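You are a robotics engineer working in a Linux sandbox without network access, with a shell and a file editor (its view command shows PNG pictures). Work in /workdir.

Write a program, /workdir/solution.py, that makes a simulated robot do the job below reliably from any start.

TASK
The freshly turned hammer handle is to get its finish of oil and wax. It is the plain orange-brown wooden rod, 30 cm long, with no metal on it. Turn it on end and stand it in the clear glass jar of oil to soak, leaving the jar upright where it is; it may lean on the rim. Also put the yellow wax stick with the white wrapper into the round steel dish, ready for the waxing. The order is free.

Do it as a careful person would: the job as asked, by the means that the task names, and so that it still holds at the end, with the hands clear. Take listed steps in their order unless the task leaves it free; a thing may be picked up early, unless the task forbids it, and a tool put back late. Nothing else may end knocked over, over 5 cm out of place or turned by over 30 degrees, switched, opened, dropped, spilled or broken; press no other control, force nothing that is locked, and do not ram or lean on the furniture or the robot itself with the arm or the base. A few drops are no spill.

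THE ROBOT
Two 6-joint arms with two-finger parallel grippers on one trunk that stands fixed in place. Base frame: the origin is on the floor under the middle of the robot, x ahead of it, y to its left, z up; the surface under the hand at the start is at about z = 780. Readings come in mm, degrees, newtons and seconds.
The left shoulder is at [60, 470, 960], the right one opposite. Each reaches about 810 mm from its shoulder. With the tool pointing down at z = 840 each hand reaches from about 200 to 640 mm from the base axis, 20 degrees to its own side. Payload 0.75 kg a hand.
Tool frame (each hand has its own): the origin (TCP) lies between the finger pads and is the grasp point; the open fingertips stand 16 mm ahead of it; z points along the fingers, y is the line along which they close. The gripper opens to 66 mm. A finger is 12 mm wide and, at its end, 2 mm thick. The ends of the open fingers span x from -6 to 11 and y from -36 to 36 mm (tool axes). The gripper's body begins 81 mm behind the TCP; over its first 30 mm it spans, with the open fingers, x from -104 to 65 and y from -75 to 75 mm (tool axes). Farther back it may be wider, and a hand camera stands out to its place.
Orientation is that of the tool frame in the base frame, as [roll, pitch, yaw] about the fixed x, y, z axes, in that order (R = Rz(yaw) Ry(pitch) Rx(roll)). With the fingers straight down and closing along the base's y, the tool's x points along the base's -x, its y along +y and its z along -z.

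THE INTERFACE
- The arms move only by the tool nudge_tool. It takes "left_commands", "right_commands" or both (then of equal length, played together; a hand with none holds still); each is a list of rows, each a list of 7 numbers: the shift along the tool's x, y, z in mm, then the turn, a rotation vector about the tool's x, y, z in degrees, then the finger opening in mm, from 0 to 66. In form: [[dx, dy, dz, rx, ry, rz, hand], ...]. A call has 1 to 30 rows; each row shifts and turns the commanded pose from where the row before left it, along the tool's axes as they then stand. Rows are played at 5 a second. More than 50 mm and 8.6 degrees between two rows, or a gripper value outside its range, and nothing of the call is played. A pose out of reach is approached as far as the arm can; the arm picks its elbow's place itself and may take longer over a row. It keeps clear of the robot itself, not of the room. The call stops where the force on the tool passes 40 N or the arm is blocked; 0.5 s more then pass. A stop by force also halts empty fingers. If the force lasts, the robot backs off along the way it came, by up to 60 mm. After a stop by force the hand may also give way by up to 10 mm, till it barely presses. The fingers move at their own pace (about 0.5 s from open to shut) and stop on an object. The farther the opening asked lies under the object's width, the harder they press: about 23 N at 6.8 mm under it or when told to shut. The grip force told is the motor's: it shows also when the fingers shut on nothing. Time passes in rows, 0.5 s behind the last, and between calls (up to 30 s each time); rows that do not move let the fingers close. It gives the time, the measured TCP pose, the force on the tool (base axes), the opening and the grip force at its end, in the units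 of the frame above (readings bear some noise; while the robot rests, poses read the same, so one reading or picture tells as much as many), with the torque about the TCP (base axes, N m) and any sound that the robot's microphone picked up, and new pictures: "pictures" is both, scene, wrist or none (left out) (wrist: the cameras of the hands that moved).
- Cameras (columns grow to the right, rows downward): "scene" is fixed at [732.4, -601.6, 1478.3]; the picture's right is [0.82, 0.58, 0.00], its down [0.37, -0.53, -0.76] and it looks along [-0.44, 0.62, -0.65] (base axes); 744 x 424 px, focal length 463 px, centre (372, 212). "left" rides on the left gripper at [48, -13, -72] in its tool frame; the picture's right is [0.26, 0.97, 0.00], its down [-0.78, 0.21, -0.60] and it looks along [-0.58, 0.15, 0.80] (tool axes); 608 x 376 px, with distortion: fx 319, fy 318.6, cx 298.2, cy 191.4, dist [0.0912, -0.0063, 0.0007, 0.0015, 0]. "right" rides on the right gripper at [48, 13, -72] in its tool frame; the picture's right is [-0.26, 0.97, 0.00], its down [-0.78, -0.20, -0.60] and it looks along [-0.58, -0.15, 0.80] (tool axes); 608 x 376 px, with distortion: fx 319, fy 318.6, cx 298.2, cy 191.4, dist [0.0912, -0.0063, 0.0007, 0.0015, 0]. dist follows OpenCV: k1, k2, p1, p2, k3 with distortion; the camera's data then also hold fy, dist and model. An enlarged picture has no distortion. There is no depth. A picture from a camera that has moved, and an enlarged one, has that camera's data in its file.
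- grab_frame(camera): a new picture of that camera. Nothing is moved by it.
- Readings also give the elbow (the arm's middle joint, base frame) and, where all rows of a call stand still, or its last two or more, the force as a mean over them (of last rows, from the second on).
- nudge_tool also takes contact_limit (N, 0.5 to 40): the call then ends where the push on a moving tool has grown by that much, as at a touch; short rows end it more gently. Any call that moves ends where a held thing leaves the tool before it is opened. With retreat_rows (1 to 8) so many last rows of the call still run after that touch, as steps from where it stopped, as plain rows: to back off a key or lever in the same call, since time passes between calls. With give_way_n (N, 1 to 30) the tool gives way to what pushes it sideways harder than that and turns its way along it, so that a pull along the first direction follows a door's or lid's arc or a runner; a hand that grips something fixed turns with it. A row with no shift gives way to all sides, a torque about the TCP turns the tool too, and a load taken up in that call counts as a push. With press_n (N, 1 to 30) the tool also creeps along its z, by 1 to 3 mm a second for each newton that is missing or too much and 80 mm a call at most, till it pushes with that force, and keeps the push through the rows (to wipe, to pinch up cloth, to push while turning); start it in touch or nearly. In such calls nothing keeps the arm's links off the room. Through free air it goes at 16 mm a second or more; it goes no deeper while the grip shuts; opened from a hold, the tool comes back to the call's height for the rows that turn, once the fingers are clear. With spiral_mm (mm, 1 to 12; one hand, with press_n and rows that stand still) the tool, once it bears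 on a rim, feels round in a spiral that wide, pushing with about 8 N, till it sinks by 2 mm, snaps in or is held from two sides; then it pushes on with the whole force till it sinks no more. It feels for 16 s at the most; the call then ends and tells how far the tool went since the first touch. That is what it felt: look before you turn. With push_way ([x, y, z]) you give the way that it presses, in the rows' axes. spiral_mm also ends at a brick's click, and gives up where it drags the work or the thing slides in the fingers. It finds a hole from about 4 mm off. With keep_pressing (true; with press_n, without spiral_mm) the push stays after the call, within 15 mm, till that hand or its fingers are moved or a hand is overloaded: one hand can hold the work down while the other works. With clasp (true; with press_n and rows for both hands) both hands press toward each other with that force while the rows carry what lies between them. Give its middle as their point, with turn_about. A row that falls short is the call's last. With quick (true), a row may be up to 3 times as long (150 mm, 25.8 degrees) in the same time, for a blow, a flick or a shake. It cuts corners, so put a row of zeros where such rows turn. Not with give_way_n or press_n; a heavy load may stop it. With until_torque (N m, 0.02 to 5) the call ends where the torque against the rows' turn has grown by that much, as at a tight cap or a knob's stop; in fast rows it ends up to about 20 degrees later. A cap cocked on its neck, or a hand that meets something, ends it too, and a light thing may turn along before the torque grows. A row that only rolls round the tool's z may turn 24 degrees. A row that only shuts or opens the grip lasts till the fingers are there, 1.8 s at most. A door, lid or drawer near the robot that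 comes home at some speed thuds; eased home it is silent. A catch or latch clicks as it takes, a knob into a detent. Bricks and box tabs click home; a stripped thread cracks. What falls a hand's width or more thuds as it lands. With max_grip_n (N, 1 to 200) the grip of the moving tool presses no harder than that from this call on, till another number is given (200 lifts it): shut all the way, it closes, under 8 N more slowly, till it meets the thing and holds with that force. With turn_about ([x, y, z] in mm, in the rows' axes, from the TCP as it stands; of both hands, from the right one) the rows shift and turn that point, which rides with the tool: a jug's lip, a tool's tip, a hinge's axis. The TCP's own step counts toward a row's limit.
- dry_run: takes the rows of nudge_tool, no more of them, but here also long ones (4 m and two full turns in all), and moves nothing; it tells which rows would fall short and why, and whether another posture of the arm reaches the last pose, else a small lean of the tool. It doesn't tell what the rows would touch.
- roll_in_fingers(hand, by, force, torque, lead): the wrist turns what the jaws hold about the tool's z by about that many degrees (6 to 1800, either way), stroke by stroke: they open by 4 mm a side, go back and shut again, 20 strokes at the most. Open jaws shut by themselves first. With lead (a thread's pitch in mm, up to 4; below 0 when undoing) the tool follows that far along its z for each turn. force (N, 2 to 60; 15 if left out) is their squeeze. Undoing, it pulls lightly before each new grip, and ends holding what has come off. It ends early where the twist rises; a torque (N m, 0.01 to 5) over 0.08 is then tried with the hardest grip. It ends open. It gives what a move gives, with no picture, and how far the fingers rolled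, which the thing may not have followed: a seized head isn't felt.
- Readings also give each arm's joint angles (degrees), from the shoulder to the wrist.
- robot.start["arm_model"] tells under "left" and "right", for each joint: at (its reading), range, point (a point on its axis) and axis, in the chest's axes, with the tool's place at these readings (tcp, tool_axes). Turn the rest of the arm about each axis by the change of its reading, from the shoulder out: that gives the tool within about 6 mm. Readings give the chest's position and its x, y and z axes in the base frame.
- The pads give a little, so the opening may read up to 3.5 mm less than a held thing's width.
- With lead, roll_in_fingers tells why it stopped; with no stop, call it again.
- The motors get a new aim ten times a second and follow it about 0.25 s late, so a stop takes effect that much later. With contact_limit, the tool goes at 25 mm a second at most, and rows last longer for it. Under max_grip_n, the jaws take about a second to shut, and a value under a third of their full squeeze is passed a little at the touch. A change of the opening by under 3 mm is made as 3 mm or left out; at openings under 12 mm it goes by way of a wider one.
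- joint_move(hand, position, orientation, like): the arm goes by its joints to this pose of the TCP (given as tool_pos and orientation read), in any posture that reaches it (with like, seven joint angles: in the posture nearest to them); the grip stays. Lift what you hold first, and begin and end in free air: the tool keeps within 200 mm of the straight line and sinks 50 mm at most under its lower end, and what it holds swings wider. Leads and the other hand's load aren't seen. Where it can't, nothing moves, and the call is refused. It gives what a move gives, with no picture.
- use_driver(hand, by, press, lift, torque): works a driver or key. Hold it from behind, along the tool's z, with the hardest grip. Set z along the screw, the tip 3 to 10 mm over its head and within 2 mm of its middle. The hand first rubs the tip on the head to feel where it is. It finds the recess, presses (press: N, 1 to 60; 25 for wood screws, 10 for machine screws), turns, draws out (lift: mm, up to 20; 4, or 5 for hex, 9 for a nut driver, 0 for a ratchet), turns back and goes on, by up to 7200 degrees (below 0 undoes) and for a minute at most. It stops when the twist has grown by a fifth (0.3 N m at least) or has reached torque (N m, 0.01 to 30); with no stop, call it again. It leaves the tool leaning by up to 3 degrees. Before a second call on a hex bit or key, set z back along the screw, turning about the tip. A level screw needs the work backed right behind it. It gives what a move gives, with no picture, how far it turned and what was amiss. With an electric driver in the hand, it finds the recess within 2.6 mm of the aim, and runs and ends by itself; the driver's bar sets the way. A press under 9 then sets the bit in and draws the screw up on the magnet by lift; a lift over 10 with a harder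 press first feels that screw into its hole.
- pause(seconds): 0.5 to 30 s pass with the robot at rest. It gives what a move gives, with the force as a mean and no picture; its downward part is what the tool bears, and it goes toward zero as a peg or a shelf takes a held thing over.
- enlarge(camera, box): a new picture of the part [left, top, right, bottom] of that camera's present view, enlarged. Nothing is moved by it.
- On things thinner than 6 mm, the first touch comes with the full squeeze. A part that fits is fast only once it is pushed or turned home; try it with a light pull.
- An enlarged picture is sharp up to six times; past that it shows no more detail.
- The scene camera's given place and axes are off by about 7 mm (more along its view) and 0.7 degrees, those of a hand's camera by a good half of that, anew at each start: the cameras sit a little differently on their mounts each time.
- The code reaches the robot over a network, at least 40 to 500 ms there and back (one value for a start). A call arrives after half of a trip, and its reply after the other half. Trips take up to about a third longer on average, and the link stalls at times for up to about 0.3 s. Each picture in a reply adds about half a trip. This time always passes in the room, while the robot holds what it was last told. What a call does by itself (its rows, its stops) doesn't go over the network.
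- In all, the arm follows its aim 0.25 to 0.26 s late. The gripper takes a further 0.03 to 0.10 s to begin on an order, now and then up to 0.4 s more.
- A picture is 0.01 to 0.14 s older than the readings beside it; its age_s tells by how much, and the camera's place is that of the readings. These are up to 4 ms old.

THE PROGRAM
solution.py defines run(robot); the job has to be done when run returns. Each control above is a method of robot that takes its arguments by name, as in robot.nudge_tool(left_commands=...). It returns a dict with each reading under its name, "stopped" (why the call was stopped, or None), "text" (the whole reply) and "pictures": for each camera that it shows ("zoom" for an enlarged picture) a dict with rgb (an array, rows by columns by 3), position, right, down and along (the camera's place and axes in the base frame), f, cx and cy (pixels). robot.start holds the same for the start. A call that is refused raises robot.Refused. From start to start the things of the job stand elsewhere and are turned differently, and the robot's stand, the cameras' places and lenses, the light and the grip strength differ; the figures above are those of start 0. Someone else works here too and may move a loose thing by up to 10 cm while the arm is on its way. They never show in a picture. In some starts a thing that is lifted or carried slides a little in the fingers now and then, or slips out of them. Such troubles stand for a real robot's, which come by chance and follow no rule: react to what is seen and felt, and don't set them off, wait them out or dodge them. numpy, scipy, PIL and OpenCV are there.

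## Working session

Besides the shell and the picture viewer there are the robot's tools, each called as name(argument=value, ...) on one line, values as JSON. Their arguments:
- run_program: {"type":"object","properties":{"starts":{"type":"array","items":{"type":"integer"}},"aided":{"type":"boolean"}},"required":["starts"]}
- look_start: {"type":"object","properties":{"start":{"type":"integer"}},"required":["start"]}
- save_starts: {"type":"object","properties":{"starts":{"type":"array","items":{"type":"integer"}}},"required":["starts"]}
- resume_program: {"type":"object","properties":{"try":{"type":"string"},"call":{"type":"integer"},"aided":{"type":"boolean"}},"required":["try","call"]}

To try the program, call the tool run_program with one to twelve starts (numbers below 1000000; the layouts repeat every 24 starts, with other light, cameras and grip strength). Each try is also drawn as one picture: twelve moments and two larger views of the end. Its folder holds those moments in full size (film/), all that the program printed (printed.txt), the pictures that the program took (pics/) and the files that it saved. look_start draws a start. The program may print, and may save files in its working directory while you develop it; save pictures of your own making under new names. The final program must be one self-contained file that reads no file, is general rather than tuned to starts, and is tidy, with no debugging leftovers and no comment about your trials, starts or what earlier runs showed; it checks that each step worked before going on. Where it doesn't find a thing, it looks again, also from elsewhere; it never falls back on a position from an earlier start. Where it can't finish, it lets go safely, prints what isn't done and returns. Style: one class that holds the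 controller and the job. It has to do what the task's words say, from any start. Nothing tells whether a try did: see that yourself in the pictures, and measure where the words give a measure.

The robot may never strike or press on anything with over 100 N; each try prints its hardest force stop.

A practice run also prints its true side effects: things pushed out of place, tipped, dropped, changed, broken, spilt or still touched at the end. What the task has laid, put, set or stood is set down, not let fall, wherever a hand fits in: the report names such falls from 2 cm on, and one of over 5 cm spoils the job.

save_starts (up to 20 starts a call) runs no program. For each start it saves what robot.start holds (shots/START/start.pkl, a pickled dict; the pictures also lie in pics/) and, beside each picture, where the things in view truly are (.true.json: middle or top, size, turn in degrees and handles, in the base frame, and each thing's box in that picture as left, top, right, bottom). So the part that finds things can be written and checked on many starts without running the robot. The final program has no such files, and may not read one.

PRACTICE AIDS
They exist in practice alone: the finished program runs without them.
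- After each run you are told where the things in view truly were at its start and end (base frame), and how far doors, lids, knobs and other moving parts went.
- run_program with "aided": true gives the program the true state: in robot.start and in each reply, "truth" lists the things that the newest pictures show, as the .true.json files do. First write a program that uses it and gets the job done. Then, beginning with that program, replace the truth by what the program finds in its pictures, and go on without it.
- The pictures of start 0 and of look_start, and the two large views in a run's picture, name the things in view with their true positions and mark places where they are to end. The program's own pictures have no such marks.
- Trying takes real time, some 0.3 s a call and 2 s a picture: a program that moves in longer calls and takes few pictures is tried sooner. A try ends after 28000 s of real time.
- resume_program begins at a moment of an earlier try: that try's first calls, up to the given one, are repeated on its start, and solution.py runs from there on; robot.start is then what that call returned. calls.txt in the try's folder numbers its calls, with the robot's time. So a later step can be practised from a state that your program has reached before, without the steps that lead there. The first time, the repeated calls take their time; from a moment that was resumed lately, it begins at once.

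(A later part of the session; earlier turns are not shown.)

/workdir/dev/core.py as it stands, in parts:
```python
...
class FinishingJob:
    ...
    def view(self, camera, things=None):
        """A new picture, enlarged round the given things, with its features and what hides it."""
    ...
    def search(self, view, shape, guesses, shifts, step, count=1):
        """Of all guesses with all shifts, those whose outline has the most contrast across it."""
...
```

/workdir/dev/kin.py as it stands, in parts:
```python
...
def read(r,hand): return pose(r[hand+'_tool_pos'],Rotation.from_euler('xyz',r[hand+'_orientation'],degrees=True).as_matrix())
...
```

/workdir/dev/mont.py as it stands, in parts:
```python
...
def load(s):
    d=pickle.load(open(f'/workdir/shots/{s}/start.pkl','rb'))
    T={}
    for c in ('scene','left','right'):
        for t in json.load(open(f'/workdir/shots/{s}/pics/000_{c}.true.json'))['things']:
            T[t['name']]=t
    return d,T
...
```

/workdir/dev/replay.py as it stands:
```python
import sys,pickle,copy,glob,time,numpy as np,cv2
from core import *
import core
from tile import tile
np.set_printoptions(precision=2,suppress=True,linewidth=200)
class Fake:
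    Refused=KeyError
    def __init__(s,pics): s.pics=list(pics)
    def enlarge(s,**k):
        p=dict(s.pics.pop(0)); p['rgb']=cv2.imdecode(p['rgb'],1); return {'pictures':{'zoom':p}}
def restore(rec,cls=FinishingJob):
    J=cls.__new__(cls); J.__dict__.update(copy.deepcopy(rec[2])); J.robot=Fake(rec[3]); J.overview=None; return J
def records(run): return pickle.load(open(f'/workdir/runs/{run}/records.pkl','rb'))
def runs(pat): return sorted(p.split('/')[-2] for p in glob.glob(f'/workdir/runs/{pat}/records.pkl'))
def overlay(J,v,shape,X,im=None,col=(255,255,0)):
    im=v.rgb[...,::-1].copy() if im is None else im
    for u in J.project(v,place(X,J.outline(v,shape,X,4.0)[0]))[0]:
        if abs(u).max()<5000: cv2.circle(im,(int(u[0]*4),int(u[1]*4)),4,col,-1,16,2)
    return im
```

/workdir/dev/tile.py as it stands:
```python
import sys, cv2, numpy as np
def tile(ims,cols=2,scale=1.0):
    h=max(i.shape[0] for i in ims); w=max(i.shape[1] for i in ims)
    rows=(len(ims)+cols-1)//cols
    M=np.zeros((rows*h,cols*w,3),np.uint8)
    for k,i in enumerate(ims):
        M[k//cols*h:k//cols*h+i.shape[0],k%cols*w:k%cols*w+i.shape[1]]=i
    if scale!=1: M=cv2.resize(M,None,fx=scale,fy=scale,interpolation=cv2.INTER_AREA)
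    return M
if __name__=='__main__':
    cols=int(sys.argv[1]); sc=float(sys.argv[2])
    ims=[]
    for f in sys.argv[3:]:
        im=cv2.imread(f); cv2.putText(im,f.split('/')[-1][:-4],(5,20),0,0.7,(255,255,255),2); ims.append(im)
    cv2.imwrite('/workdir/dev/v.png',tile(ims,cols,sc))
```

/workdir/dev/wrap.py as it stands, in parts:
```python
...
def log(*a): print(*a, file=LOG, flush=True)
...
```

```bash
cd /workdir; grep -v "bias" runs/034_start109/log.txt | cut -c1-200 | sed -n 12,75p
```

```text
[7] #11 look({}, ['right'], True) -> True: r:d 0.30/0.14 r:d 0.27/0.14 r:d 0.10/0.46 r:w 0.84/1.00 r:j 0.76/0.50 r:j 0.48/0.62 r:j 0.48/0.50 r:h 0.97/1.00
GRASP wax right at 10 tilt 20 lean -12 x1.0 flip 1 3.2s
   #12 swing l [ 26.  -28.7 109.4  -2.5  99.6   2.4] -> [-0.1 -1.1 -0.3  0.2  0.1 -0. ] at [ 246.7  380.5 1105. ] gap 66.1 t 18.6
   #13 fingers r 44 -> 44.1 0.0
   #14 swing r [ 35.9  40.5  57.5 167.8 -53.8  -3.7] -> [ 0.2 -1.7  0.7 -0.4  0.2 -0.1] at [ 600.  -124.1  947.9] gap 44.1 t 25.6
[8] #18 refresh() -> False: s:w 0.75/1.00 s:w 0.20/1.00 s:j 0.69/1.00 s:h 0.98/1.00 s:h 0.65/1.00
   #19 push r [ -2.3  -2.7 -70.2] [-3.1  4.9 -0.5] got [ -2.6  -3.8 -69.4] [-2.9  5.2 -0.8] F [-15.  -11.1   0.9] gap 44.1 z 878.5
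[9] #20 look({'wax': 17.5}, ['right'], True) -> True: r:w 0.86/1.00 r:d 0.00/0.03 r:d 0.00/0.00 r:d 0.00/0.00 r:j 0.35/0.49 r:j 0.19/0.36 r:j 0.41/0.32 r:h 0.00/0.00
   #21 push r [ -4.1  -1.3 -42.9] [-2.   2.9  0.9] got [ -4.9  -1.  -40.7] [-1.6  2.9  0.6] F [-8.  -4.9  4.2] gap 44.1 z 840.8
[10] #22 look({'wax': 17.5}, ['right'], True) -> True: r:w 0.77/0.91 r:d 0.00/0.00 r:j 0.24/0.18 r:h 0.00/0.00
   #23 push r [ 17.1   5.8 -37.9] [-2.5 -2.4  0.4] got [ 18.    2.6 -37.7] [-2.7 -2.1  0.8] F [-17.2 -14.6   4. ] gap 44.1 z 804.4
   #24 push r [-0.9  3.2 -0.2] [ 0. -0. -0.] got [ 0.   1.4 -0.4] [-0.  -0.2  0. ] F [-21.9 -18.3   5.2] gap 43.8 z 804.0
   #25 fingers r 0 -> 25.8 33.2
   #26 push r [-10.6   6.2  50.8] [-0.1  0.3 -0.3] got [-16.3   2.1  14.7] [-2.1  2.7 -0.4] F [ 2.5  1.1 -9.3] gap 24.6 z 821.9
   #27 push r [ 5.7  4.1 36.1] [ 2.  -2.4  0.1] got [ 7.5  4.2 35.2] [ 1.9 -2.2 -0.1] F [-4.1 -3.6 -9.5] gap 24.6 z 857.1
PUT
[11] #30 refresh() -> False: s:j 0.63/0.70 s:h 0.98/0.94 s:h 0.63/0.87
   #30 fingers l 66.0 -> 66.1 0.1
   #31 swing l [ 67.4  -4.  129.5 -46.7  37.3  79.9] -> [-0.2 -2.  -0.5  0.8  0.7 -0.7] at [285.7 159.8 942.6] gap 66.1 t 50.1
[12] #33 look({'dish': 18}, ['scene', 'left'], False) -> True: s:d 0.46/0.33 l:d 0.93/1.00 l:d 0.27/1.00 l:d 0.30/1.00
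      held [-17.6  -0.   11. ] axis [93.8  0.  34.8] rel [ 145.2 -231.2   65.4] dir [67.4 73.9 -0.7]
   #34 swing r [ 43.1  31.4  79.9 118.4 -62.5   6.7] -> [-0.1  0.7 -0.5  0.7  0.1 -0.3] at [ 582.5 -212.5  961. ] gap 24.1 t 54.3
   #35 swing r [ 60.2  41.3  57.9 153.4 -38.8  10.3] -> [-0.  -1.6  0.7 -0.1 -0.7  0. ] at [462.4  83.2 977.3] gap 23.8 t 56.1
   #36 swing r [ 61.   47.2  59.7 140.2 -27.7  49.6] -> [-0.2 -1.6 -0.3  0.6 -0.6 -0.9] at [471.6 109.  935.6] gap 23.8 t 57.7
[13] #39 look({'wax': 60, 'dish': 18}, ['scene', 'left', 'right'], False) -> True: s:w 0.73/0.79 s:d 0.70/1.00 l:w 0.48/0.92 l:d 0.95/1.00 r:w 0.60/0.46 r:d 0.39/0.16 r:d 0.12/0.15 r:d 0.07/0.19
      held [22.1  0.  26.6] axis [92.5 -0.  37.9] rel [ 21.7  38.6 159.2] dir [55.1 61.4 56.5]
SETBACK RuntimeError('this way into the dish is too tight')
   #40 push r [11.7 -6.7 31.1] [4.1 5.1 0.9] got [ 9.2 -6.5 -3.4] [1.8 6.7 0.9] F [-3.9 -5.9 -8.2] gap 23.8 z 931.2
   #41 push r [ 2.5 -0.2 34.5] [ 2.3 -1.6 -0.1] got [ 3.   2.4 29.2] [ 2.3 -1.1  0. ] F [-2.7 -1.8 -9.6] gap 23.8 z 960.4
PUT
[14] #44 refresh() -> False: s:d 0.71/1.00 s:j 0.73/1.00 s:h 0.99/1.00 s:h 0.65/1.00
SPOT True 1.6
LAY [380.   0.] [100.   0.]
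   #45 swing l [ 26.6 -28.1 109.1  -2.1  99.    1.9] -> [ 0.3 -1.1  0.7 -0.4 -0.3  0.2] at [ 246.5  381.8 1100.2] gap 66.1 t 74.0
   #46 swing r [ 65.9  36.   70.5 158.3 -62.8  80.6] -> [-0.1  1.  -0.6 -0.   0.  -0.6] at [355.4  15.3 893.6] gap 23.8 t 76.3
   #47 swing r [ 65.1  38.1  73.4 159.9 -61.8  81.4] -> [-0.  -1.2 -0.2  0.2 -0.2 -0.5] at [349.6   2.3 874.8] gap 23.8 t 77.5
SET DOWN
   #48 push r [ -0.3  -3.  -28. ] [-0.  0. -0.] got [ -1.9  -3.  -23.7] [ 0.6  0.  -0.4] F [1.5 5.1 5.8] gap 23.8 z 851.1
   #49 push r [ -0.  -0. -20.] [0. 0. 0.] got [  0.6   0.5 -19.5] [-0.  -0.1  0.1] F [1.7 5.  5.5] gap 23.8 z 831.6
   #50 push r [ -0.   -0.  -16.6] [0. 0. 0.] got [ -0.5  -1.3 -17.2] [-0.2  0.1 -0.1] F [0.1 1.  5.2] gap 23.8 z 814.4
   #51 push r [-0. -0. -7.] [0. 0. 0.] got [ 1.8  1.4 -0.8] [ 0.6 -0.6 -0.2] F [1.  3.8 8.5] gap 23.8 z 813.6
   #52 push r [ 0.   0.  10.2] [0. 0. 0.] got [ 0.  -1.1 -0.2] [-0.7  0.1  0.8] F [-0.4 -0.4  1.7] gap 23.8 z 813.4
   #53 fingers r 44 -> 43.8 0.0
   #54 push r [ 0.  0. 70.] [0. 0. 0.] got [-1.8 -3.8 50.2] [-2.   1.  -0.2] F [-0.5 -0.6 -8.7] gap 43.8 z 863.0
   #55 push r [ 1.8  3.8 19.8] [ 2.  -1.   0.2] got [ 2.8  4.3 19.3] [ 1.5 -0.8 -0.3] F [-1.4 -3.7 -9.7] gap 43.8 z 882.3
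   #56 swing r [ 24.3 -31.5 111.8   0.3  96.9   7.1] -> [-0.1 -1.  -0.3  0.4 -0.2 -0.3] at [ 248.1 -379.6 1104.7] gap 43.8 t 96.6
[15] #58 find('dish', None) -> None: s:d 0.70/1.00
      at [462.8 100.7 780. ] [100.   0.   0.] False
[16] #60 find('wax', None) -> None: s:w 0.95/1.00 s:w 0.08/1.00 s:w 0.16/1.00 s:w 0.20/1.00 s:w 0.20/1.00
      at [386.2  -0.5 791. ] [100.   -0.2   0. ] False
[17] #61 find('jar', None) -> None: s:j 0.74/1.00
      at [635.5 -14.  780. ] [100.   0.   0.] False
[18] #63 find('handle', None) -> None: s:h 0.97/1.00 s:h 0.67/1.00 s:h 0.09/1.00 s:h 0.06/1.00
      at [ 401.8 -269.   796.3] [ -2.3 100.    0. ] False
GRASP wax left at -10 tilt 10 lean 0 x1.0 flip 0 0.5s
   #64 fingers l 44 -> 44.1 0.0
   #65 swing l [  58.7   35.5   64.3   -8.    67.9 -117.2] -> [-0.1 -2.   1.1  0.1 -0.   0.2] at [374.8  -0.9 936.7] gap 44.1 t 108.7
[19] #69 refresh() -> False: s:d 0.71/1.00 s:j 0.73/1.00 s:h 0.98/1.00 s:h 0.65/1.00 s:w 0.96/1.00 s:w 0.13/1.00
   #70 push l [ -1.    0.4 -61.6] [ 5.1  2.9 -0.4] got [  0.   -1.2 -61.4] [ 4.8  2.6 -0.6] F [-13.   20.6  -1.9] gap 44.1 z 875.3
[20] #71 look({'wax': 17.5}, ['left'], True) -> True: l:w 0.96/0.85 l:d 0.05/0.18 l:d 0.04/0.12 l:d 0.00/0.06 l:j 0.00/0.00 l:j 0.00/0.00 l:j 0.00/0.00 l:h 0.58/0.24
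   #72 push l [-15.4   5.6 -31.2] [ 1.7 -4.   0.8] got [-15.3   5.1 -33. ] [ 2.  -3.9  0.4] F [  5.9 -10.2   2. ] gap 44.1 z 833.3
[21] #73 look({'wax': 17.5}, ['left'], True) -> True: l:w 1.00/0.75 l:d 0.00/0.00 l:j 0.00/0.00 l:h 0.22/0.09
   #74 push l [ 11.   -3.1 -38.1] [ 1.7 -0.6  0.8] got [  7.4  -1.7 -35.6] [ 1.8 -0.5  0.9] F [-9.2 18.2  3.4] gap 44.1 z 800.6
   #75 push l [ 3.6 -1.4 -2.5] [-0. -0. -0.] got [ 4.3 -1.9 -2.8] [-0.2 -0.1  0.2] F [-11.3  19.2   2.4] gap 44.1 z 797.8
```

```bash
cd /workdir; grep -v "bias\|push" runs/034_start157/log.txt | cut -c1-200 | sed -n 12,45p; echo; grep -v "bias\|push" runs/034_start154/log.txt | cut -c1-220 | sed -n 12,75p
```

```text
[7] #17 look({}, ['right'], True) -> True: r:d 0.05/0.29 r:d 0.03/0.06 r:d 0.05/0.05 r:w 0.85/1.00 r:j 0.83/0.44 r:j 0.53/0.47 r:j 0.55/0.42 r:h 0.96/1.00
GRASP wax right at 10 tilt 20 lean 0 x1.0 flip 0 3.3s
   #18 swing l [ 25.5 -27.9 108.7  -2.2  99.5   1.9] -> [ 0.1 -1.  -0.3  0.1 -0.1  0.1] at [ 248.   380.3 1105.2] gap 66.0 t 16.1
   #19 fingers r 44 -> 44.0 0.0
   #20 swing r [ 30.2  42.4  53.1   2.5  59.5 166.3] -> [ 0.2 -1.8  0.7 -0.   0.5 -0.5] at [ 613.  -137.5  943.4] gap 44.0 t 20.2
[8] #24 refresh() -> False: s:d 0.88/1.00 s:w 0.73/1.00 s:w 0.25/1.00 s:j 0.59/1.00 s:h 0.97/1.00 s:h 0.70/1.00
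[9] #26 look({'wax': 17.5}, ['right'], True) -> True: r:w 0.93/0.82 r:d 0.00/0.03 r:d 0.00/0.04 r:d 0.00/0.08 r:j 0.42/0.39 r:j 0.28/0.26 r:j 0.20/0.70 r:h 0.00/0.22
[10] #29 look({'wax': 17.5}, ['right'], True) -> True: r:w 0.94/0.83 r:d 0.00/0.00 r:j 0.10/0.19 r:h 0.00/0.00
   #32 fingers r 0 -> 20.9 32.6
PUT
[11] #37 refresh() -> False: s:d 0.86/1.00 s:j 0.57/0.97 s:h 0.97/0.99 s:h 0.69/0.99
   #37 fingers l 66.0 -> 66.0 0.1
   #38 swing l [ 77.2  15.5 103.8 -42.2  61.6 100.8] -> [-0.2 -1.9  0.6  0.5  0.3 -0.6] at [267.   85.  935.1] gap 66.0 t 40.8
[12] #40 look({'dish': 18}, ['scene', 'left'], False) -> True: s:d 0.94/1.00 l:d 0.85/1.00 l:d 0.45/0.87 l:d 0.27/0.85
      held [-12.8  -0.    4.1] axis [94.  -0.  34.1] rel [ 157.9 -236.6   71.2] dir [66.4 74.8  0.4]
   #41 swing r [ 35.7  40.1  60.9 -19.3  77.8 167. ] -> [-0.2  0.7 -0.1  0.5 -0.7  0.3] at [ 549.2 -209.7  894.7] gap 20.9 t 43.9
   #42 swing r [ 51.8  48.4  58.7  41.4  24.9 133. ] -> [-0.1 -1.5  0.6 -0.5  0.8  0.2] at [463.2 113.3 921.2] gap 20.9 t 46.2
[13] #45 look({'wax': 60, 'dish': 18}, ['scene', 'left', 'right'], False) -> True: s:w 0.67/0.70 s:d 0.92/0.76 l:w 0.70/0.82 l:d 0.85/1.00 r:w 0.77/0.42 r:d 0.15/0.06 r:d 0.18/0.07 r:d 0.08/0.13
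      held [-14.9  -0.    7.6] axis [90.7 -0.  42.1] rel [ -9.6  13.1 131.1] dir [25.9 80.9 52.8]
      berth [22.2 82.8 51.5] cost [7.5 7.5]
[14] #50 look({'wax': 60, 'dish': 18}, ['scene', 'left', 'right'], False) -> True: s:w 0.69/0.54 s:d 0.91/0.76 l:w 0.60/0.60 l:d 0.85/1.00 r:w 0.77/0.42 r:d 0.11/0.04
      held [7.8 0.  9. ] axis [55.4 -0.  83.2] rel [  7.8  25.7 153. ] dir [12.2 99.2 -2.5]
      berth [  7.5  85.4 -51.5] cost [17.  38.8]
[15] #55 look({'wax': 60, 'dish': 18}, ['scene', 'left', 'right'], False) -> True: s:w 0.68/0.32 s:d 0.90/0.81 l:w 0.47/0.78 l:d 0.84/1.00 r:w 0.56/0.34 r:d 0.40/0.24
      held [-3.3  0.   6.3] axis [80.6 -0.  59.1] rel [ -0.5 -13.8 105.9] dir [  4.1  97.8 -20.4]
SETBACK RuntimeError('this way into the dish is too tight')
PUT
[16] #60 refresh() -> False: s:d 0.86/0.85 s:j 0.63/1.00
SPOT True 3.5
LAY [380.   0.] [-86.6  50. ]
   #61 swing l [ 21.8 -29.  108.6   0.3  99.   -3.4] -> [ 0.4 -1.2 -0.1 -0.4 -0.3  0.4] at [ 247.9  380.5 1104.6] gap 66.0 t 71.9
   #62 swing r [ 48.   52.2  39.9  26.8  73.4 111. ] -> [ 0.1  1.2 -0.6 -0.5  0.   0.3] at [416.8  61.3 910.7] gap 20.9 t 74.0
   #63 swing r [42.8 51.2 57.8 38.5 77.6 73.9] -> [ 0.2  1.  -0.4 -0.5 -0.4  0.4] at [381.   -0.4 844.6] gap 20.9 t 75.3
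SET DOWN

[7] #11 look({}, ['right'], True) -> True: r:d 0.11/0.08 r:d 0.10/0.24 r:d 0.03/0.17 r:w 0.88/1.00 r:j 0.00/0.00 r:j 0.00/0.00 r:j 0.00/0.00 r:h 0.99/0.81
GRASP wax right at -20 tilt 30 lean 0 x1.0 flip 0 1.4s
   #12 swing l [ 30.6 -29.9 111.    2.   98.    4.2] -> [ 0.2 -0.8 -0.4 -0.2  0.   0.1] at [ 249.1  380.9 1104.6] gap 66.0 t 11.3
   #13 fingers r 44 -> 43.9 0.1
   #14 swing r [ 30.8  36.8  66.6  22.7  49.  131.9] -> [ 0.1 -1.9  0.6 -0.2  0.1 -0.7] at [581.  -96.5 943. ] gap 43.9 t 14.6
[8] #18 refresh() -> False: s:d 0.79/1.00 s:w 0.97/1.00 s:w 0.21/1.00 s:j 0.83/1.00
[9] #20 look({'wax': 17.5}, ['right'], True) -> True: r:w 0.96/0.70 r:d 0.00/0.00 r:d 0.00/0.00 r:d 0.00/0.00 r:j 0.00/0.00 r:j 0.00/0.00 r:j 0.00/0.00 r:h 0.06/0.02
[10] #22 look({'wax': 17.5}, ['right'], True) -> True: r:w 0.92/0.64 r:d 0.00/0.00 r:j 0.00/0.00 r:h 0.00/0.00
   #25 fingers r 0 -> 23.8 33.6
PUT
[11] #30 refresh() -> False: s:d 0.81/1.00 s:j 0.84/1.00
SPOT True 2.5
LAY [420.  80.] [86.6 50. ]
   refused joint_move it found no way there; nothing moved
   #30 swing r [43.6 41.2 61.4 -4.  41.1 15.7] -> [-12.    6.6  -3.1  26.    8.2 119. ] at [592.5 -71.2 856.2] gap 23.8 t 27.2
   refused joint_move it found no way there; nothing moved
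   #30 swing r [ 56.8  36.9  69.2   2.8  41.7 -22.1] -> [-25.2  10.9 -10.9  19.2   7.6 156.8] at [592.5 -71.2 856.2] gap 23.8 t 27.2
   refused joint_move it found no way there; nothing moved
   #30 swing r [ 53.2  40.8  60.   -7.3  44.7 -33.9] -> [-21.6   7.   -1.7  29.3   4.6 168.6] at [592.5 -71.2 856.2] gap 23.8 t 27.2
   refused joint_move it found no way there; nothing moved
   #30 swing r [42.  42.2 62.6  2.1 40.4 36.1] -> [-10.4   5.6  -4.3  19.9   8.9  98.6] at [592.5 -71.2 856.2] gap 23.8 t 27.2
   refused joint_move it found no way there; nothing moved
   #30 swing r [41.  37.9 67.5  4.  48.  23.9] -> [ -9.4   9.9  -9.2  18.    1.3 110.8] at [592.5 -71.2 856.2] gap 23.8 t 27.2
   #31 swing r [44.5 39.3 62.5 12.9 49.  35.9] -> [-0.   1.  -0.  -0.2  0.2  0.2] at [503.6   9.4 904.8] gap 23.8 t 34.9
   refused joint_move it found no way there; nothing moved
   #31 swing r [  58.2   35.3   75.9  -22.6   38.3 -110.7] -> [-13.7   5.  -13.4  35.3  10.9 146.8] at [503.6   9.4 904.8] gap 23.8 t 34.9
   #32 swing r [ 51.4  38.8  65.1  -4.2  48.2 -42.7] -> [-0.2  1.2 -0.7  0.1  0.9  0.1] at [475.7  22.  892.5] gap 23.8 t 37.5
   #33 swing r [  63.5   43.1   67.   -22.6   46.8 -134.8] -> [-0.   1.1 -0.2 -0.   0.5  0.7] at [402.8  67.4 844.5] gap 23.8 t 39.7
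SET DOWN
   #41 fingers r 44 -> 43.9 0.0
   #44 swing r [ 22.9 -31.7 110.2   0.4 102.1  -2.6] -> [ 0.2 -1.2 -0.1 -0.3 -0.3 -0.4] at [ 248.2 -381.  1104.1] gap 43.9 t 56.4
[12] #46 find('dish', None) -> None: s:d 0.79/1.00
      at [379.4 210.7 780. ] [100.   0.   0.] False
[13] #48 find('wax', None) -> None: s:w 0.96/1.00 s:w 0.15/1.00 s:w 0.16/1.00 s:w 0.16/1.00 s:w 0.31/1.00
      at [427.6  83.8 791. ] [87.3 48.8  0. ] False
[14] #49 find('jar', None) -> None: s:j 0.83/1.00
      at [515.6 199.5 780. ] [100.   0.   0.] False
[15] #51 find('handle', None) -> None: s:h 0.98/1.00 s:h 0.63/1.00 s:h 0.11/1.00 s:h 0.18/1.00
      at [ 413.6 -152.3  796.3] [ -1.2 100.    0. ] False
GRASP wax left at 0 tilt 10 lean 0 x-1.0 flip 0 2.2s
   #52 fingers l 44 -> 43.9 0.0
   #53 swing l [ 56.   33.   69.6 -11.2  69.8  86.9] -> [-0.1 -1.8  0.6  0.3  0.5 -0.4] at [406.6  70.1 935.8] gap 43.9 t 64.5
[16] #57 refresh() -> False: s:d 0.70/0.90 s:j 0.83/1.00 s:h 0.99/1.00 s:h 0.65/1.00 s:w 0.98/1.00 s:w 0.15/1.00
[17] #59 look({'wax': 17.5}, ['left'], True) -> True: l:w 0.92/0.83 l:d 0.46/0.22 l:d 0.17/0.66 l:d 0.14/0.51 l:j 0.70/0.57 l:j 0.45/0.48 l:j 0.41/0.63 l:h 0.00/0.02
[18] #62 look({'wax': 17.5}, ['left'], True) -> True: l:w 0.94/0.73 l:d 0.23/0.10 l:j 0.66/0.43 l:h 0.00/0.00
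   #65 fingers l 0 -> 24.0 33.1
PUT
[19] #70 refresh() -> False: s:j 0.82/0.93 s:h 0.99/1.00 s:h 0.64/1.00
   #71 fingers r 66.0 -> 65.8 0.1
   #72 swing r [ 32.3  22.1  80.2  37.9  71.4 -87.4] -> [-0.2 -1.9  0.7 -0.7  0.4  0.3] at [ 435.5 -104.7 1001.4] gap 65.8 t 82.5
[20] #74 look({'dish': 18}, ['scene', 'right'], False) -> False: s:d 0.29/0.12 r:d 0.13/0.56 r:d 0.18/0.07 r:d 0.19/0.38
      held [ 1.9 -0.   7.4] axis [-98.2   0.   19. ] rel [  49.8 -128.3   71.8] dir [87.  49.2 -2.9]
[21] #80 find('dish', None) -> None: s:d 0.45/0.21 s:d 0.36/0.23 s:d 0.46/0.55 s:d 0.43/0.21 s:d 0.19/0.76
      at [365.8 111.5 780. ] [100.   0.   0.] False
SETBACK RuntimeError('the dish was moved')
PUT
[22] #83 refresh() -> False: s:j 0.81/0.93 s:h 0.98/0.89 s:h 0.70/0.89
   #83 fingers r 66.0 -> 65.8 0.1
   #84 swing r [77.3 18.5 65.3 -9.8 74.5 43.8] -> [-0.2  0.4  0.5  0.3  0.2 -0.4] at [ 232.6   41.6 1066.1] gap 65.8 t 88.3
   #85 swing r [ 94.   40.   61.8 -37.9  76.1  89.5] -> [-0.2 -1.9  0.6  0.7 -0.1 -0.6] at [165.2  92.5 942.7] gap 65.8 t 89.7
[23] #87 look({'dish': 18}, ['scene', 'right'], False) -> True: s:d 0.02/0.21 r:d 0.51/0.80 r:d 0.30/0.71 r:d 0.18/0.93
      held [ 1.9 -0.   7.4] axis [-98.2   0.   19. ] rel [ 63.9 -30.8  74.7] dir [87.1 49.1 -2.8]
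   #88 swing l [50.6 28.1 83.6  7.9 58.9 89.6] -> [ 0.1  0.8 -0.5 -0.4  0.5 -0.3] at [388.2  84.1 881.8] gap 24.0 t 91.8
   #89 swing l [44.9 20.3 96.9 27.6 53.6 90.7] -> [ 0.2  0.3 -0.1 -0.5  0.  -0.2] at [363.2 107.5 896. ] gap 24.0 t 93.0
```

```bash
cd /workdir; python3 - <<'E'
import glob,re,collections
by=collections.defaultdict(list)
for f in sorted(glob.glob('runs/0*_start*/log.txt')):
    run=int(f[5:8]); s=int(re.search(r'start(\d+)',f)[1])
    if run<15: continue
    t=open(f).read()
    sb=re.findall(r"SETBACK RuntimeError\('(.*?)'\)",t)
    mv=[x for x in sb if 'moved' in x or 'not where' in x or 'slipped' in x]
    by[s%24].append(f"{s}:"+('|'.join(''.join(w[0] for w in x.split()) for x in mv[:2]) or '-'))
for k in sorted(by): print(k,' '.join(by[k]))
for f in sorted(glob.glob('runs/0*_start*/log.txt')):
    s=int(re.search(r'start(\d+)',f)[1])
    if s%24==13:
        t=open(f).read()
        print(f[5:-8], re.findall(r'GRASP wax.*? flip \d',t)[:1], re.findall(r'fingers \w 0 -> [\d.]+',t)[:1], re.findall(r'held \[.*?\] axis \[.*?\]',t)[:2])
E
```

```text
0 96:- 216:- 120:- 120:- 240:twsootf 144:-
1 265:- 97:- 217:thotjwnwe 121:- 145:-
2 98:- 218:- 122:- 146:-
3 99:- 219:- 123:- 147:-
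4 100:- 220:- 220:tdwm 124:- 148:-
5 101:- 221:- 125:twsootf 125:- 149:twinwiw 149:-
6 102:- 222:thotjwnwe 126:- 150:-
7 103:swm 223:thsootf 127:- 151:-
8 224:- 104:- 200:thinwiw 200:- 128:- 152:-
9 105:- 201:twsootf 225:twsootf 129:- 153:-
10 106:- 202:twotdwnwe 202:- 226:thsootf 130:- 154:tdwm|twotdwnwe
11 107:- 203:twinwiw 227:thsootf 131:- 131:- 155:-
12 108:- 204:- 228:twsootf 132:- 156:-
13 109:- 205:twsootf 229:thsootf 133:- 133:- 109:- 133:- 157:-
14 206:tdwnwe 206:twotdwnwe 230:twsootf 110:- 134:- 158:-
15 207:twinwiw 231:twsootf 111:- 135:-
16 208:- 232:thsootf 112:- 136:-
17 209:- 233:- 89:- 113:- 233:twsootf|twinwiw 137:- 113:- 137:-
18 90:- 210:thinwiw 114:- 234:twsootf 138:-
19 211:- 115:- 235:twsootf 139:-
20 92:- 212:twinwiw 116:- 236:twsootf 140:thsootf|thsootf 140:thotjwnwe|thotjwnwe
21 93:- 213:- 213:- 117:- 237:twsootf 141:-
22 94:- 214:- 118:- 238:twsootf 142:-
23 95:- 215:- 119:- 239:twsootf 143:- 143:- 143:-
011_start37 ['GRASP wax right at 10 tilt 20 lean 0 x-1.0 flip 0'] ['fingers r 0 -> 24.1'] ['held [17.8  3.8 -3.4] axis [-91.8   3.6  39.4]', 'held [17.6  2.5 -3.9] axis [-91.7   4.4  39.6]']
011_start61 ['GRASP wax right at 10 tilt 20 lean 0 x-1.0 flip 0'] ['fingers r 0 -> 24.1'] ['held [ 9.1  5.6 14.7] axis [-92.6   5.7  37.2]', 'held [ 3.5 -2.7 22.5] axis [-93.9   2.9  34.4]']
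012_start85 ['GRASP wax right at 10 tilt 20 lean 0 x-1.0 flip 0'] ['fingers r 0 -> 24.1'] ['held [10.   0.3  9.6] axis [-90.7   8.4  41.2]', 'held [ 2.5 -2.3 16.7] axis [-89.7   9.6  43.1]']
019_start109 ['GRASP wax right at 10 tilt 20 lean 0 x1.0 flip 0'] ['fingers r 0 -> 20.9'] ['held [-10.1   0.    6.5] axis [94.8 -0.  31.7]', 'held [-13.4   0.    1.5] axis [92.1 -0.  38.9]']
021_start205 ['GRASP wax right at 10 tilt 20 lean 0 x1.0 flip 0'] ['fingers r 0 -> 24.3'] ['held [-18.8   0.    9.6] axis [93.7 -0.  34.8]', 'held [-10.1   0.   10. ] axis [95.2 -0.  30.5]']
023_start229 ['GRASP wax right at 10 tilt 20 lean -12 x1.0 flip 1'] ['fingers r 0 -> 24.7'] ['held [-10.4   0.    6.8] axis [95.3 -0.  30.3]', 'held [-2.7 -0.   9.3] axis [94.9  0.  31.5]']
028_start133 ['GRASP wax right at 10 tilt 20 lean 0 x-1.0 flip 0'] ['fingers r 0 -> 23.2'] ['held [11.7 -0.   3.7] axis [-94.9  -0.   31.7]', 'held [52.5  0.  -8.5] axis [-95.   -0.   31.1]']
029_start133 ['GRASP wax right at 10 tilt 20 lean 0 x-1.0 flip 0'] ['fingers r 0 -> 0.0'] ['held [16.3 -0.   1.5] axis [ 98.5   0.  -17.3]', 'held [14.9 -0.  -7.7] axis [ 98.6   0.  -16.8]']
034_start109 ['GRASP wax right at 10 tilt 20 lean -12 x1.0 flip 1'] ['fingers r 0 -> 25.8'] ['held [-17.6  -0.   11. ] axis [93.8  0.  34.8]', 'held [22.1  0.  26.6] axis [92.5 -0.  37.9]']
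034_start133 ['GRASP wax right at 10 tilt 20 lean 0 x-1.0 flip 0'] ['fingers r 0 -> 24.0'] ['held [8.3 0.  1.1] axis [-94.9   0.   31.5]', 'held [3.7 0.  4.8] axis [-95.2  -0.   30.5]']
034_start157 ['GRASP wax right at 10 tilt 20 lean 0 x1.0 flip 0'] ['fingers r 0 -> 20.9'] ['held [-12.8  -0.    4.1] axis [94.  -0.  34.1]', 'held [-14.9  -0.    7.6] axis [90.7 -0.  42.1]']
```

```bash
cd /workdir/dev; cat > t_bare.py <<'E'
from replay import *
ims=[]
for run in ['034_start157','034_start109','034_start133']:
    R=records(run)
    # overview = first picture of the run's survey is not recorded in a trace; use the refresh zoom and first confirm
    rec=R[3]; J=restore(rec); v=J.view('scene'); 
    im=v.rgb[...,::-1].copy(); b=(v.bare*255).astype(np.uint8)
    ims+= [im, cv2.cvtColor(b,cv2.COLOR_GRAY2BGR)]
    print(im.shape, v.f)
for i,im in enumerate(ims): cv2.imwrite(f'/tmp/b{i}.png',im)
E
python3 t_bare.py; cd ..; python3 dev/tile.py 2 0.8 /tmp/b{0,1,2,3,4,5}.png; ls runs/034_start157/pics | head
```

```text
(424, 744, 3) 1835.1
(424, 744, 3) 2154.3
(424, 744, 3) 1725.1
000_left.json
000_left.png
000_right.json
000_right.png
000_scene.json
000_scene.png
001_zoom.json
001_zoom.png
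002_zoom.json
002_zoom.png
```

View /workdir/dev/v.png

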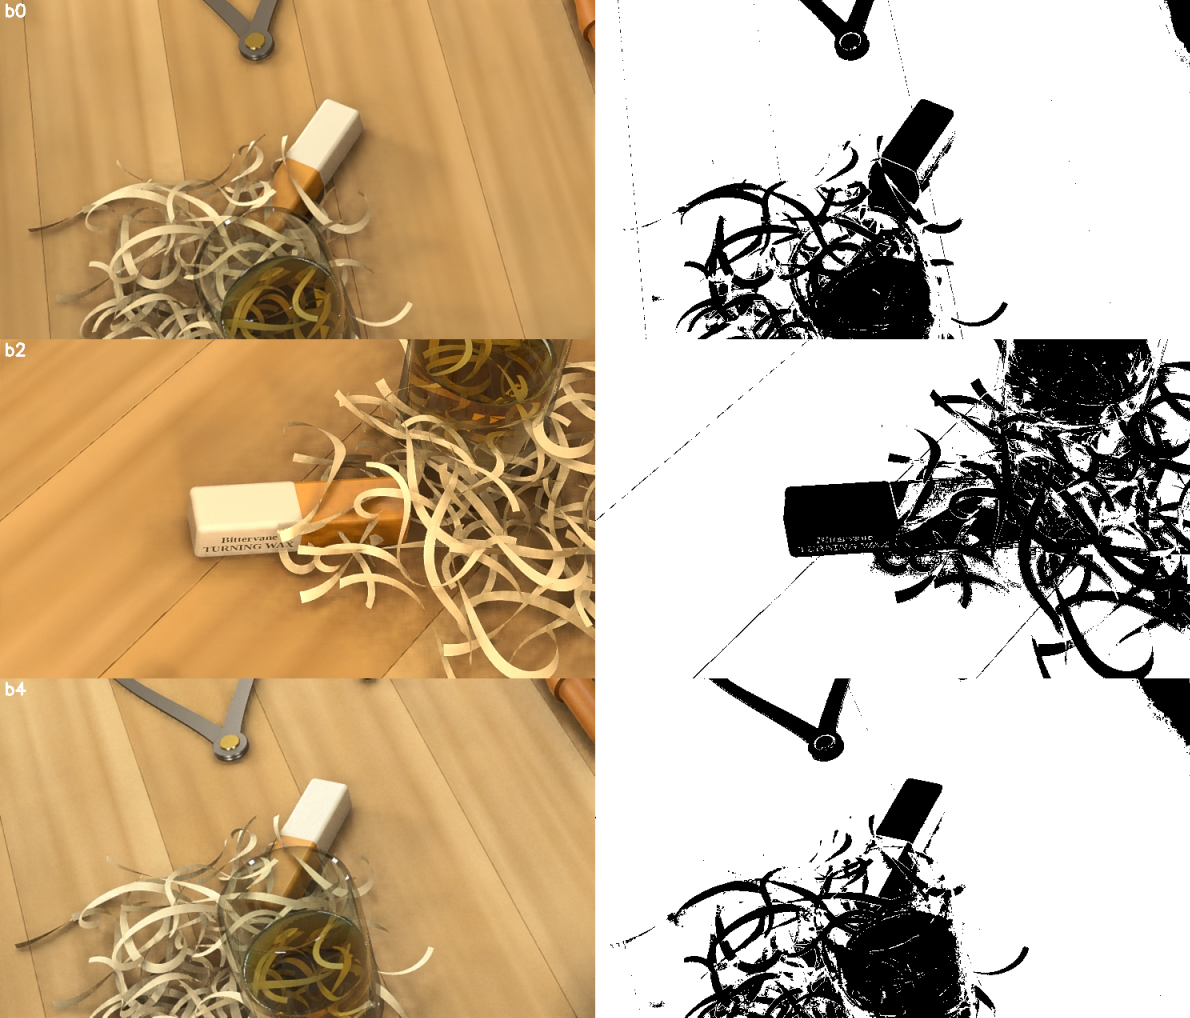

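```bash
cd /workdir; grep -n "at \[" runs/034_start109/log.txt | grep -A0 "780. \]" | head -12; cat > solution.py <<'E'
import numpy as np, cv2
from scipy.spatial.transform import Rotation as R
def run(robot):
    def show(tag, m):
        r = robot.grab_frame(camera='right')
        out=[(t['name'][:3], t['centre'], t['yaw'], t['tilt']) for t in r.get('truth') or [] if 'wax' in t['name'] or 'jar' in t['name']]
        print(tag, m['clock'], m['right_tool_pos'], m['right_ft_force'], out)
    m = robot.pause(seconds=4); show('wait', m)
    Rm = R.from_euler('xyz', m['right_orientation'], degrees=True).as_matrix()
    d = Rm.T @ np.array([4,5.3,-34.2]) / 7
    for k in range(8):
        m = robot.nudge_tool(right_commands=[[*d.round(2).tolist(),0,0,0,44]])
        show(k, m)
    m = robot.pause(seconds=2); show('wait', m)
    for g in (34,28,0):
        m = robot.nudge_tool(right_commands=[[0,0,0,0,0,0,g]]*3)
        show((g,m['right_finger_gap']), m)
E
```

```text
4:      at [462.9 100.7 780. ] [100.   0.   0.] False
--
8:      at [638.5 -22.6 780. ] [100.   0.   0.] False
--
65:      at [462.8 100.7 780. ] [100.   0.   0.] False
--
69:      at [635.5 -14.  780. ] [100.   0.   0.] False
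--
124:      at [635.4 -14.  780. ] [100.   0.   0.] False
```

resume_program(try="029_start133", call=29, aided=true)

```text
start 133: the program ran to its end; ended at 58 s after 26 calls; force stops 0; side effects: wax stick is still touched; picture: runs/035_start133/film.png
truly, at the start (base frame, mm): hammer handle middle [393.0, -270.0, 796.0], turned 0.0 degrees; jar of finishing oil middle [630.0, -21.0, 835.0], turned 161.0 degrees; wax stick middle [606.0, -133.0, 791.0], turned 48.0 degrees; steel oil dish middle [452.0, 104.0, 803.0], turned 118.0 degrees; centre punch middle [517.0, -328.0, 786.0], turned -86.0 degrees
truly, at the end (base frame, mm): hammer handle middle [393.0, -270.0, 796.0], turned 0.0 degrees; jar of finishing oil middle [629.0, -19.0, 835.0], turned 164.0 degrees; wax stick middle [620.0, -113.0, 792.0], turned 48.0 degrees; steel oil dish middle [452.0, 104.0, 803.0], turned 118.0 degrees; caliper leg middle [596.0, -311.0, 784.0], turned to 0.0 degrees (shut 0.0, open 45.0); outside calipers middle [645.0, -336.0, 781.0], turned -90.0 degrees; centre punch middle [517.0, -328.0, 786.0], turned -86.0 degrees; roughing gouge middle [876.0, -230.0, 800.0], turned 91.0 degrees; spindle gouge middle [812.0, -421.0, 796.0], turned 88.0 degrees; fine sanding block middle [620.0, -540.0, 795.0], turned -78.0 degrees; coarse sanding block middle [530.0, -540.0, 795.0], turned -94.0 degrees; pencil middle [713.0, -563.0, 784.0], turned -96.0 degrees
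truly, parts that move: caliper leg turns from 0 (shut) to 45 (open) degrees: 0 at the start, 0 to 0 on the way, 0 at the end; banjo lock lever turns from 0 (shut) to 50 (open) degrees: -0 at the start, -0 to -0 on the way, -0 at the end
wait 36.1 [610.0, -130.4, 842.8] [-20.9, -11.5, 1.2] [('jar', [630.0, -21.0, 835.0], 161.0, 0), ('wax', [606.0, -133.0, 791.0], 48.0, 0)]
0 37.5 [610.3, -130.0, 837.7] [-30.3, -17.7, -0.9] [('jar', [630.0, -21.0, 835.0], 161.0, 0), ('wax', [606.0, -133.0, 791.0], 48.0, 0)]
1 39.0 [610.1, -129.7, 833.4] [-19.3, -11.2, 3.5] [('jar', [630.0, -21.0, 835.0], 161.0, 0), ('wax', [606.0, -133.0, 791.0], 48.0, 0)]
2 40.4 [611.1, -128.4, 830.9] [-9.1, -6.2, 3.9] [('jar', [630.0, -21.0, 835.0], 161.0, 0), ('wax', [606.0, -133.0, 791.0], 48.0, 0)]
3 42.0 [610.7, -128.7, 823.5] [-23.2, -13.5, 3.2] [('jar', [629.0, -21.0, 835.0], 162.0, 0), ('wax', [609.0, -137.0, 811.0], 69.0, 117)]
4 43.4 [611.1, -127.7, 819.7] [-20.5, -11.7, 2.9] [('jar', [629.0, -19.0, 835.0], 164.0, 0), ('wax', [610.0, -140.0, 792.0], 82.0, 179)]
5 44.9 [612.7, -126.5, 814.3] [-21.2, -13.4, 2.5] [('jar', [629.0, -19.0, 835.0], 164.0, 0), ('wax', [609.0, -140.0, 792.0], 83.0, 179)]
6 46.3 [611.2, -126.0, 808.8] [-28.2, -16.7, 3.7] [('jar', [629.0, -19.0, 835.0], 164.0, 0), ('wax', [621.0, -121.0, 794.0], 48.0, 177)]
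7 47.7 [611.6, -125.0, 802.9] [-28.2, -17.0, 2.3] [('jar', [629.0, -19.0, 835.0], 164.0, 0), ('wax', [612.0, -106.0, 795.0], 81.0, 176)]
wait 50.9 [612.3, -124.9, 803.1] [-18.5, -10.9, 4.0] [('jar', [629.0, -19.0, 835.0], 164.0, 0), ('wax', [616.0, -107.0, 792.0], 76.0, 179)]
(34, 34.0) 53.1 [613.4, -123.7, 803.7] [-29.6, -17.6, 1.3] [('jar', [629.0, -19.0, 835.0], 164.0, 0), ('wax', [618.0, -106.0, 792.0], 71.0, 178)]
(28, 28.6) 55.6 [613.0, -122.5, 801.6] [16.1, 9.4, 2.6] [('jar', [629.0, -19.0, 835.0], 164.0, 0), ('wax', [620.0, -110.0, 794.0], 57.0, 177)]
(0, 24.1) 57.4 [612.7, -123.0, 801.5] [-1.1, -1.0, 2.6] [('jar', [629.0, -19.0, 835.0], 164.0, 0), ('wax', [620.0, -113.0, 792.0], 48.0, 179)]
```

```bash
cd /workdir; ls runs/035_start133/film runs/034_start109/film | head -40; python3 - <<'E'
import cv2,glob,json
for run in ('034_start109','034_start157'):
    fs=sorted(glob.glob(f'runs/{run}/pics/*_zoom.json'))
    out=[]
    for f in fs:
        j=json.load(open(f))
        if abs(j.get('f',0)-json.load(open(f'runs/{run}/pics/000_scene.json'))['f'])<3: out.append(f)
    print(run,out)
    for k,f in enumerate((out[0],out[-1])):
        im=cv2.imread(f.replace('.json','.png')); cv2.imwrite(f'/tmp/{run[-3:]}_{k}.png',im)
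E
python3 dev/tile.py 2 1.2 /tmp/109_0.png /tmp/109_1.png /tmp/157_0.png /tmp/157_1.png
```

```text
runs/034_start109/film:
00_0s.png
01_19s.png
02_38s.png
03_56s.png
04_80s.png
05_97s.png
06_117s.png
07_139s.png
08_164s.png
09_194s.png
10_232s.png
11_266s.png

runs/035_start133/film:
00_0s.png
01_5s.png
02_12s.png
03_19s.png
04_25s.png
05_30s.png
06_30s.png
07_36s.png
08_42s.png
09_48s.png
10_53s.png
11_58s.png
034_start109 ['runs/034_start109/pics/003_zoom.json', 'runs/034_start109/pics/072_zoom.json', 'runs/034_start109/pics/135_zoom.json', 'runs/034_start109/pics/192_zoom.json']
034_start157 ['runs/034_start157/pics/003_zoom.json', 'runs/034_start157/pics/088_zoom.json', 'runs/034_start157/pics/154_zoom.json', 'runs/034_start157/pics/214_zoom.json']
```

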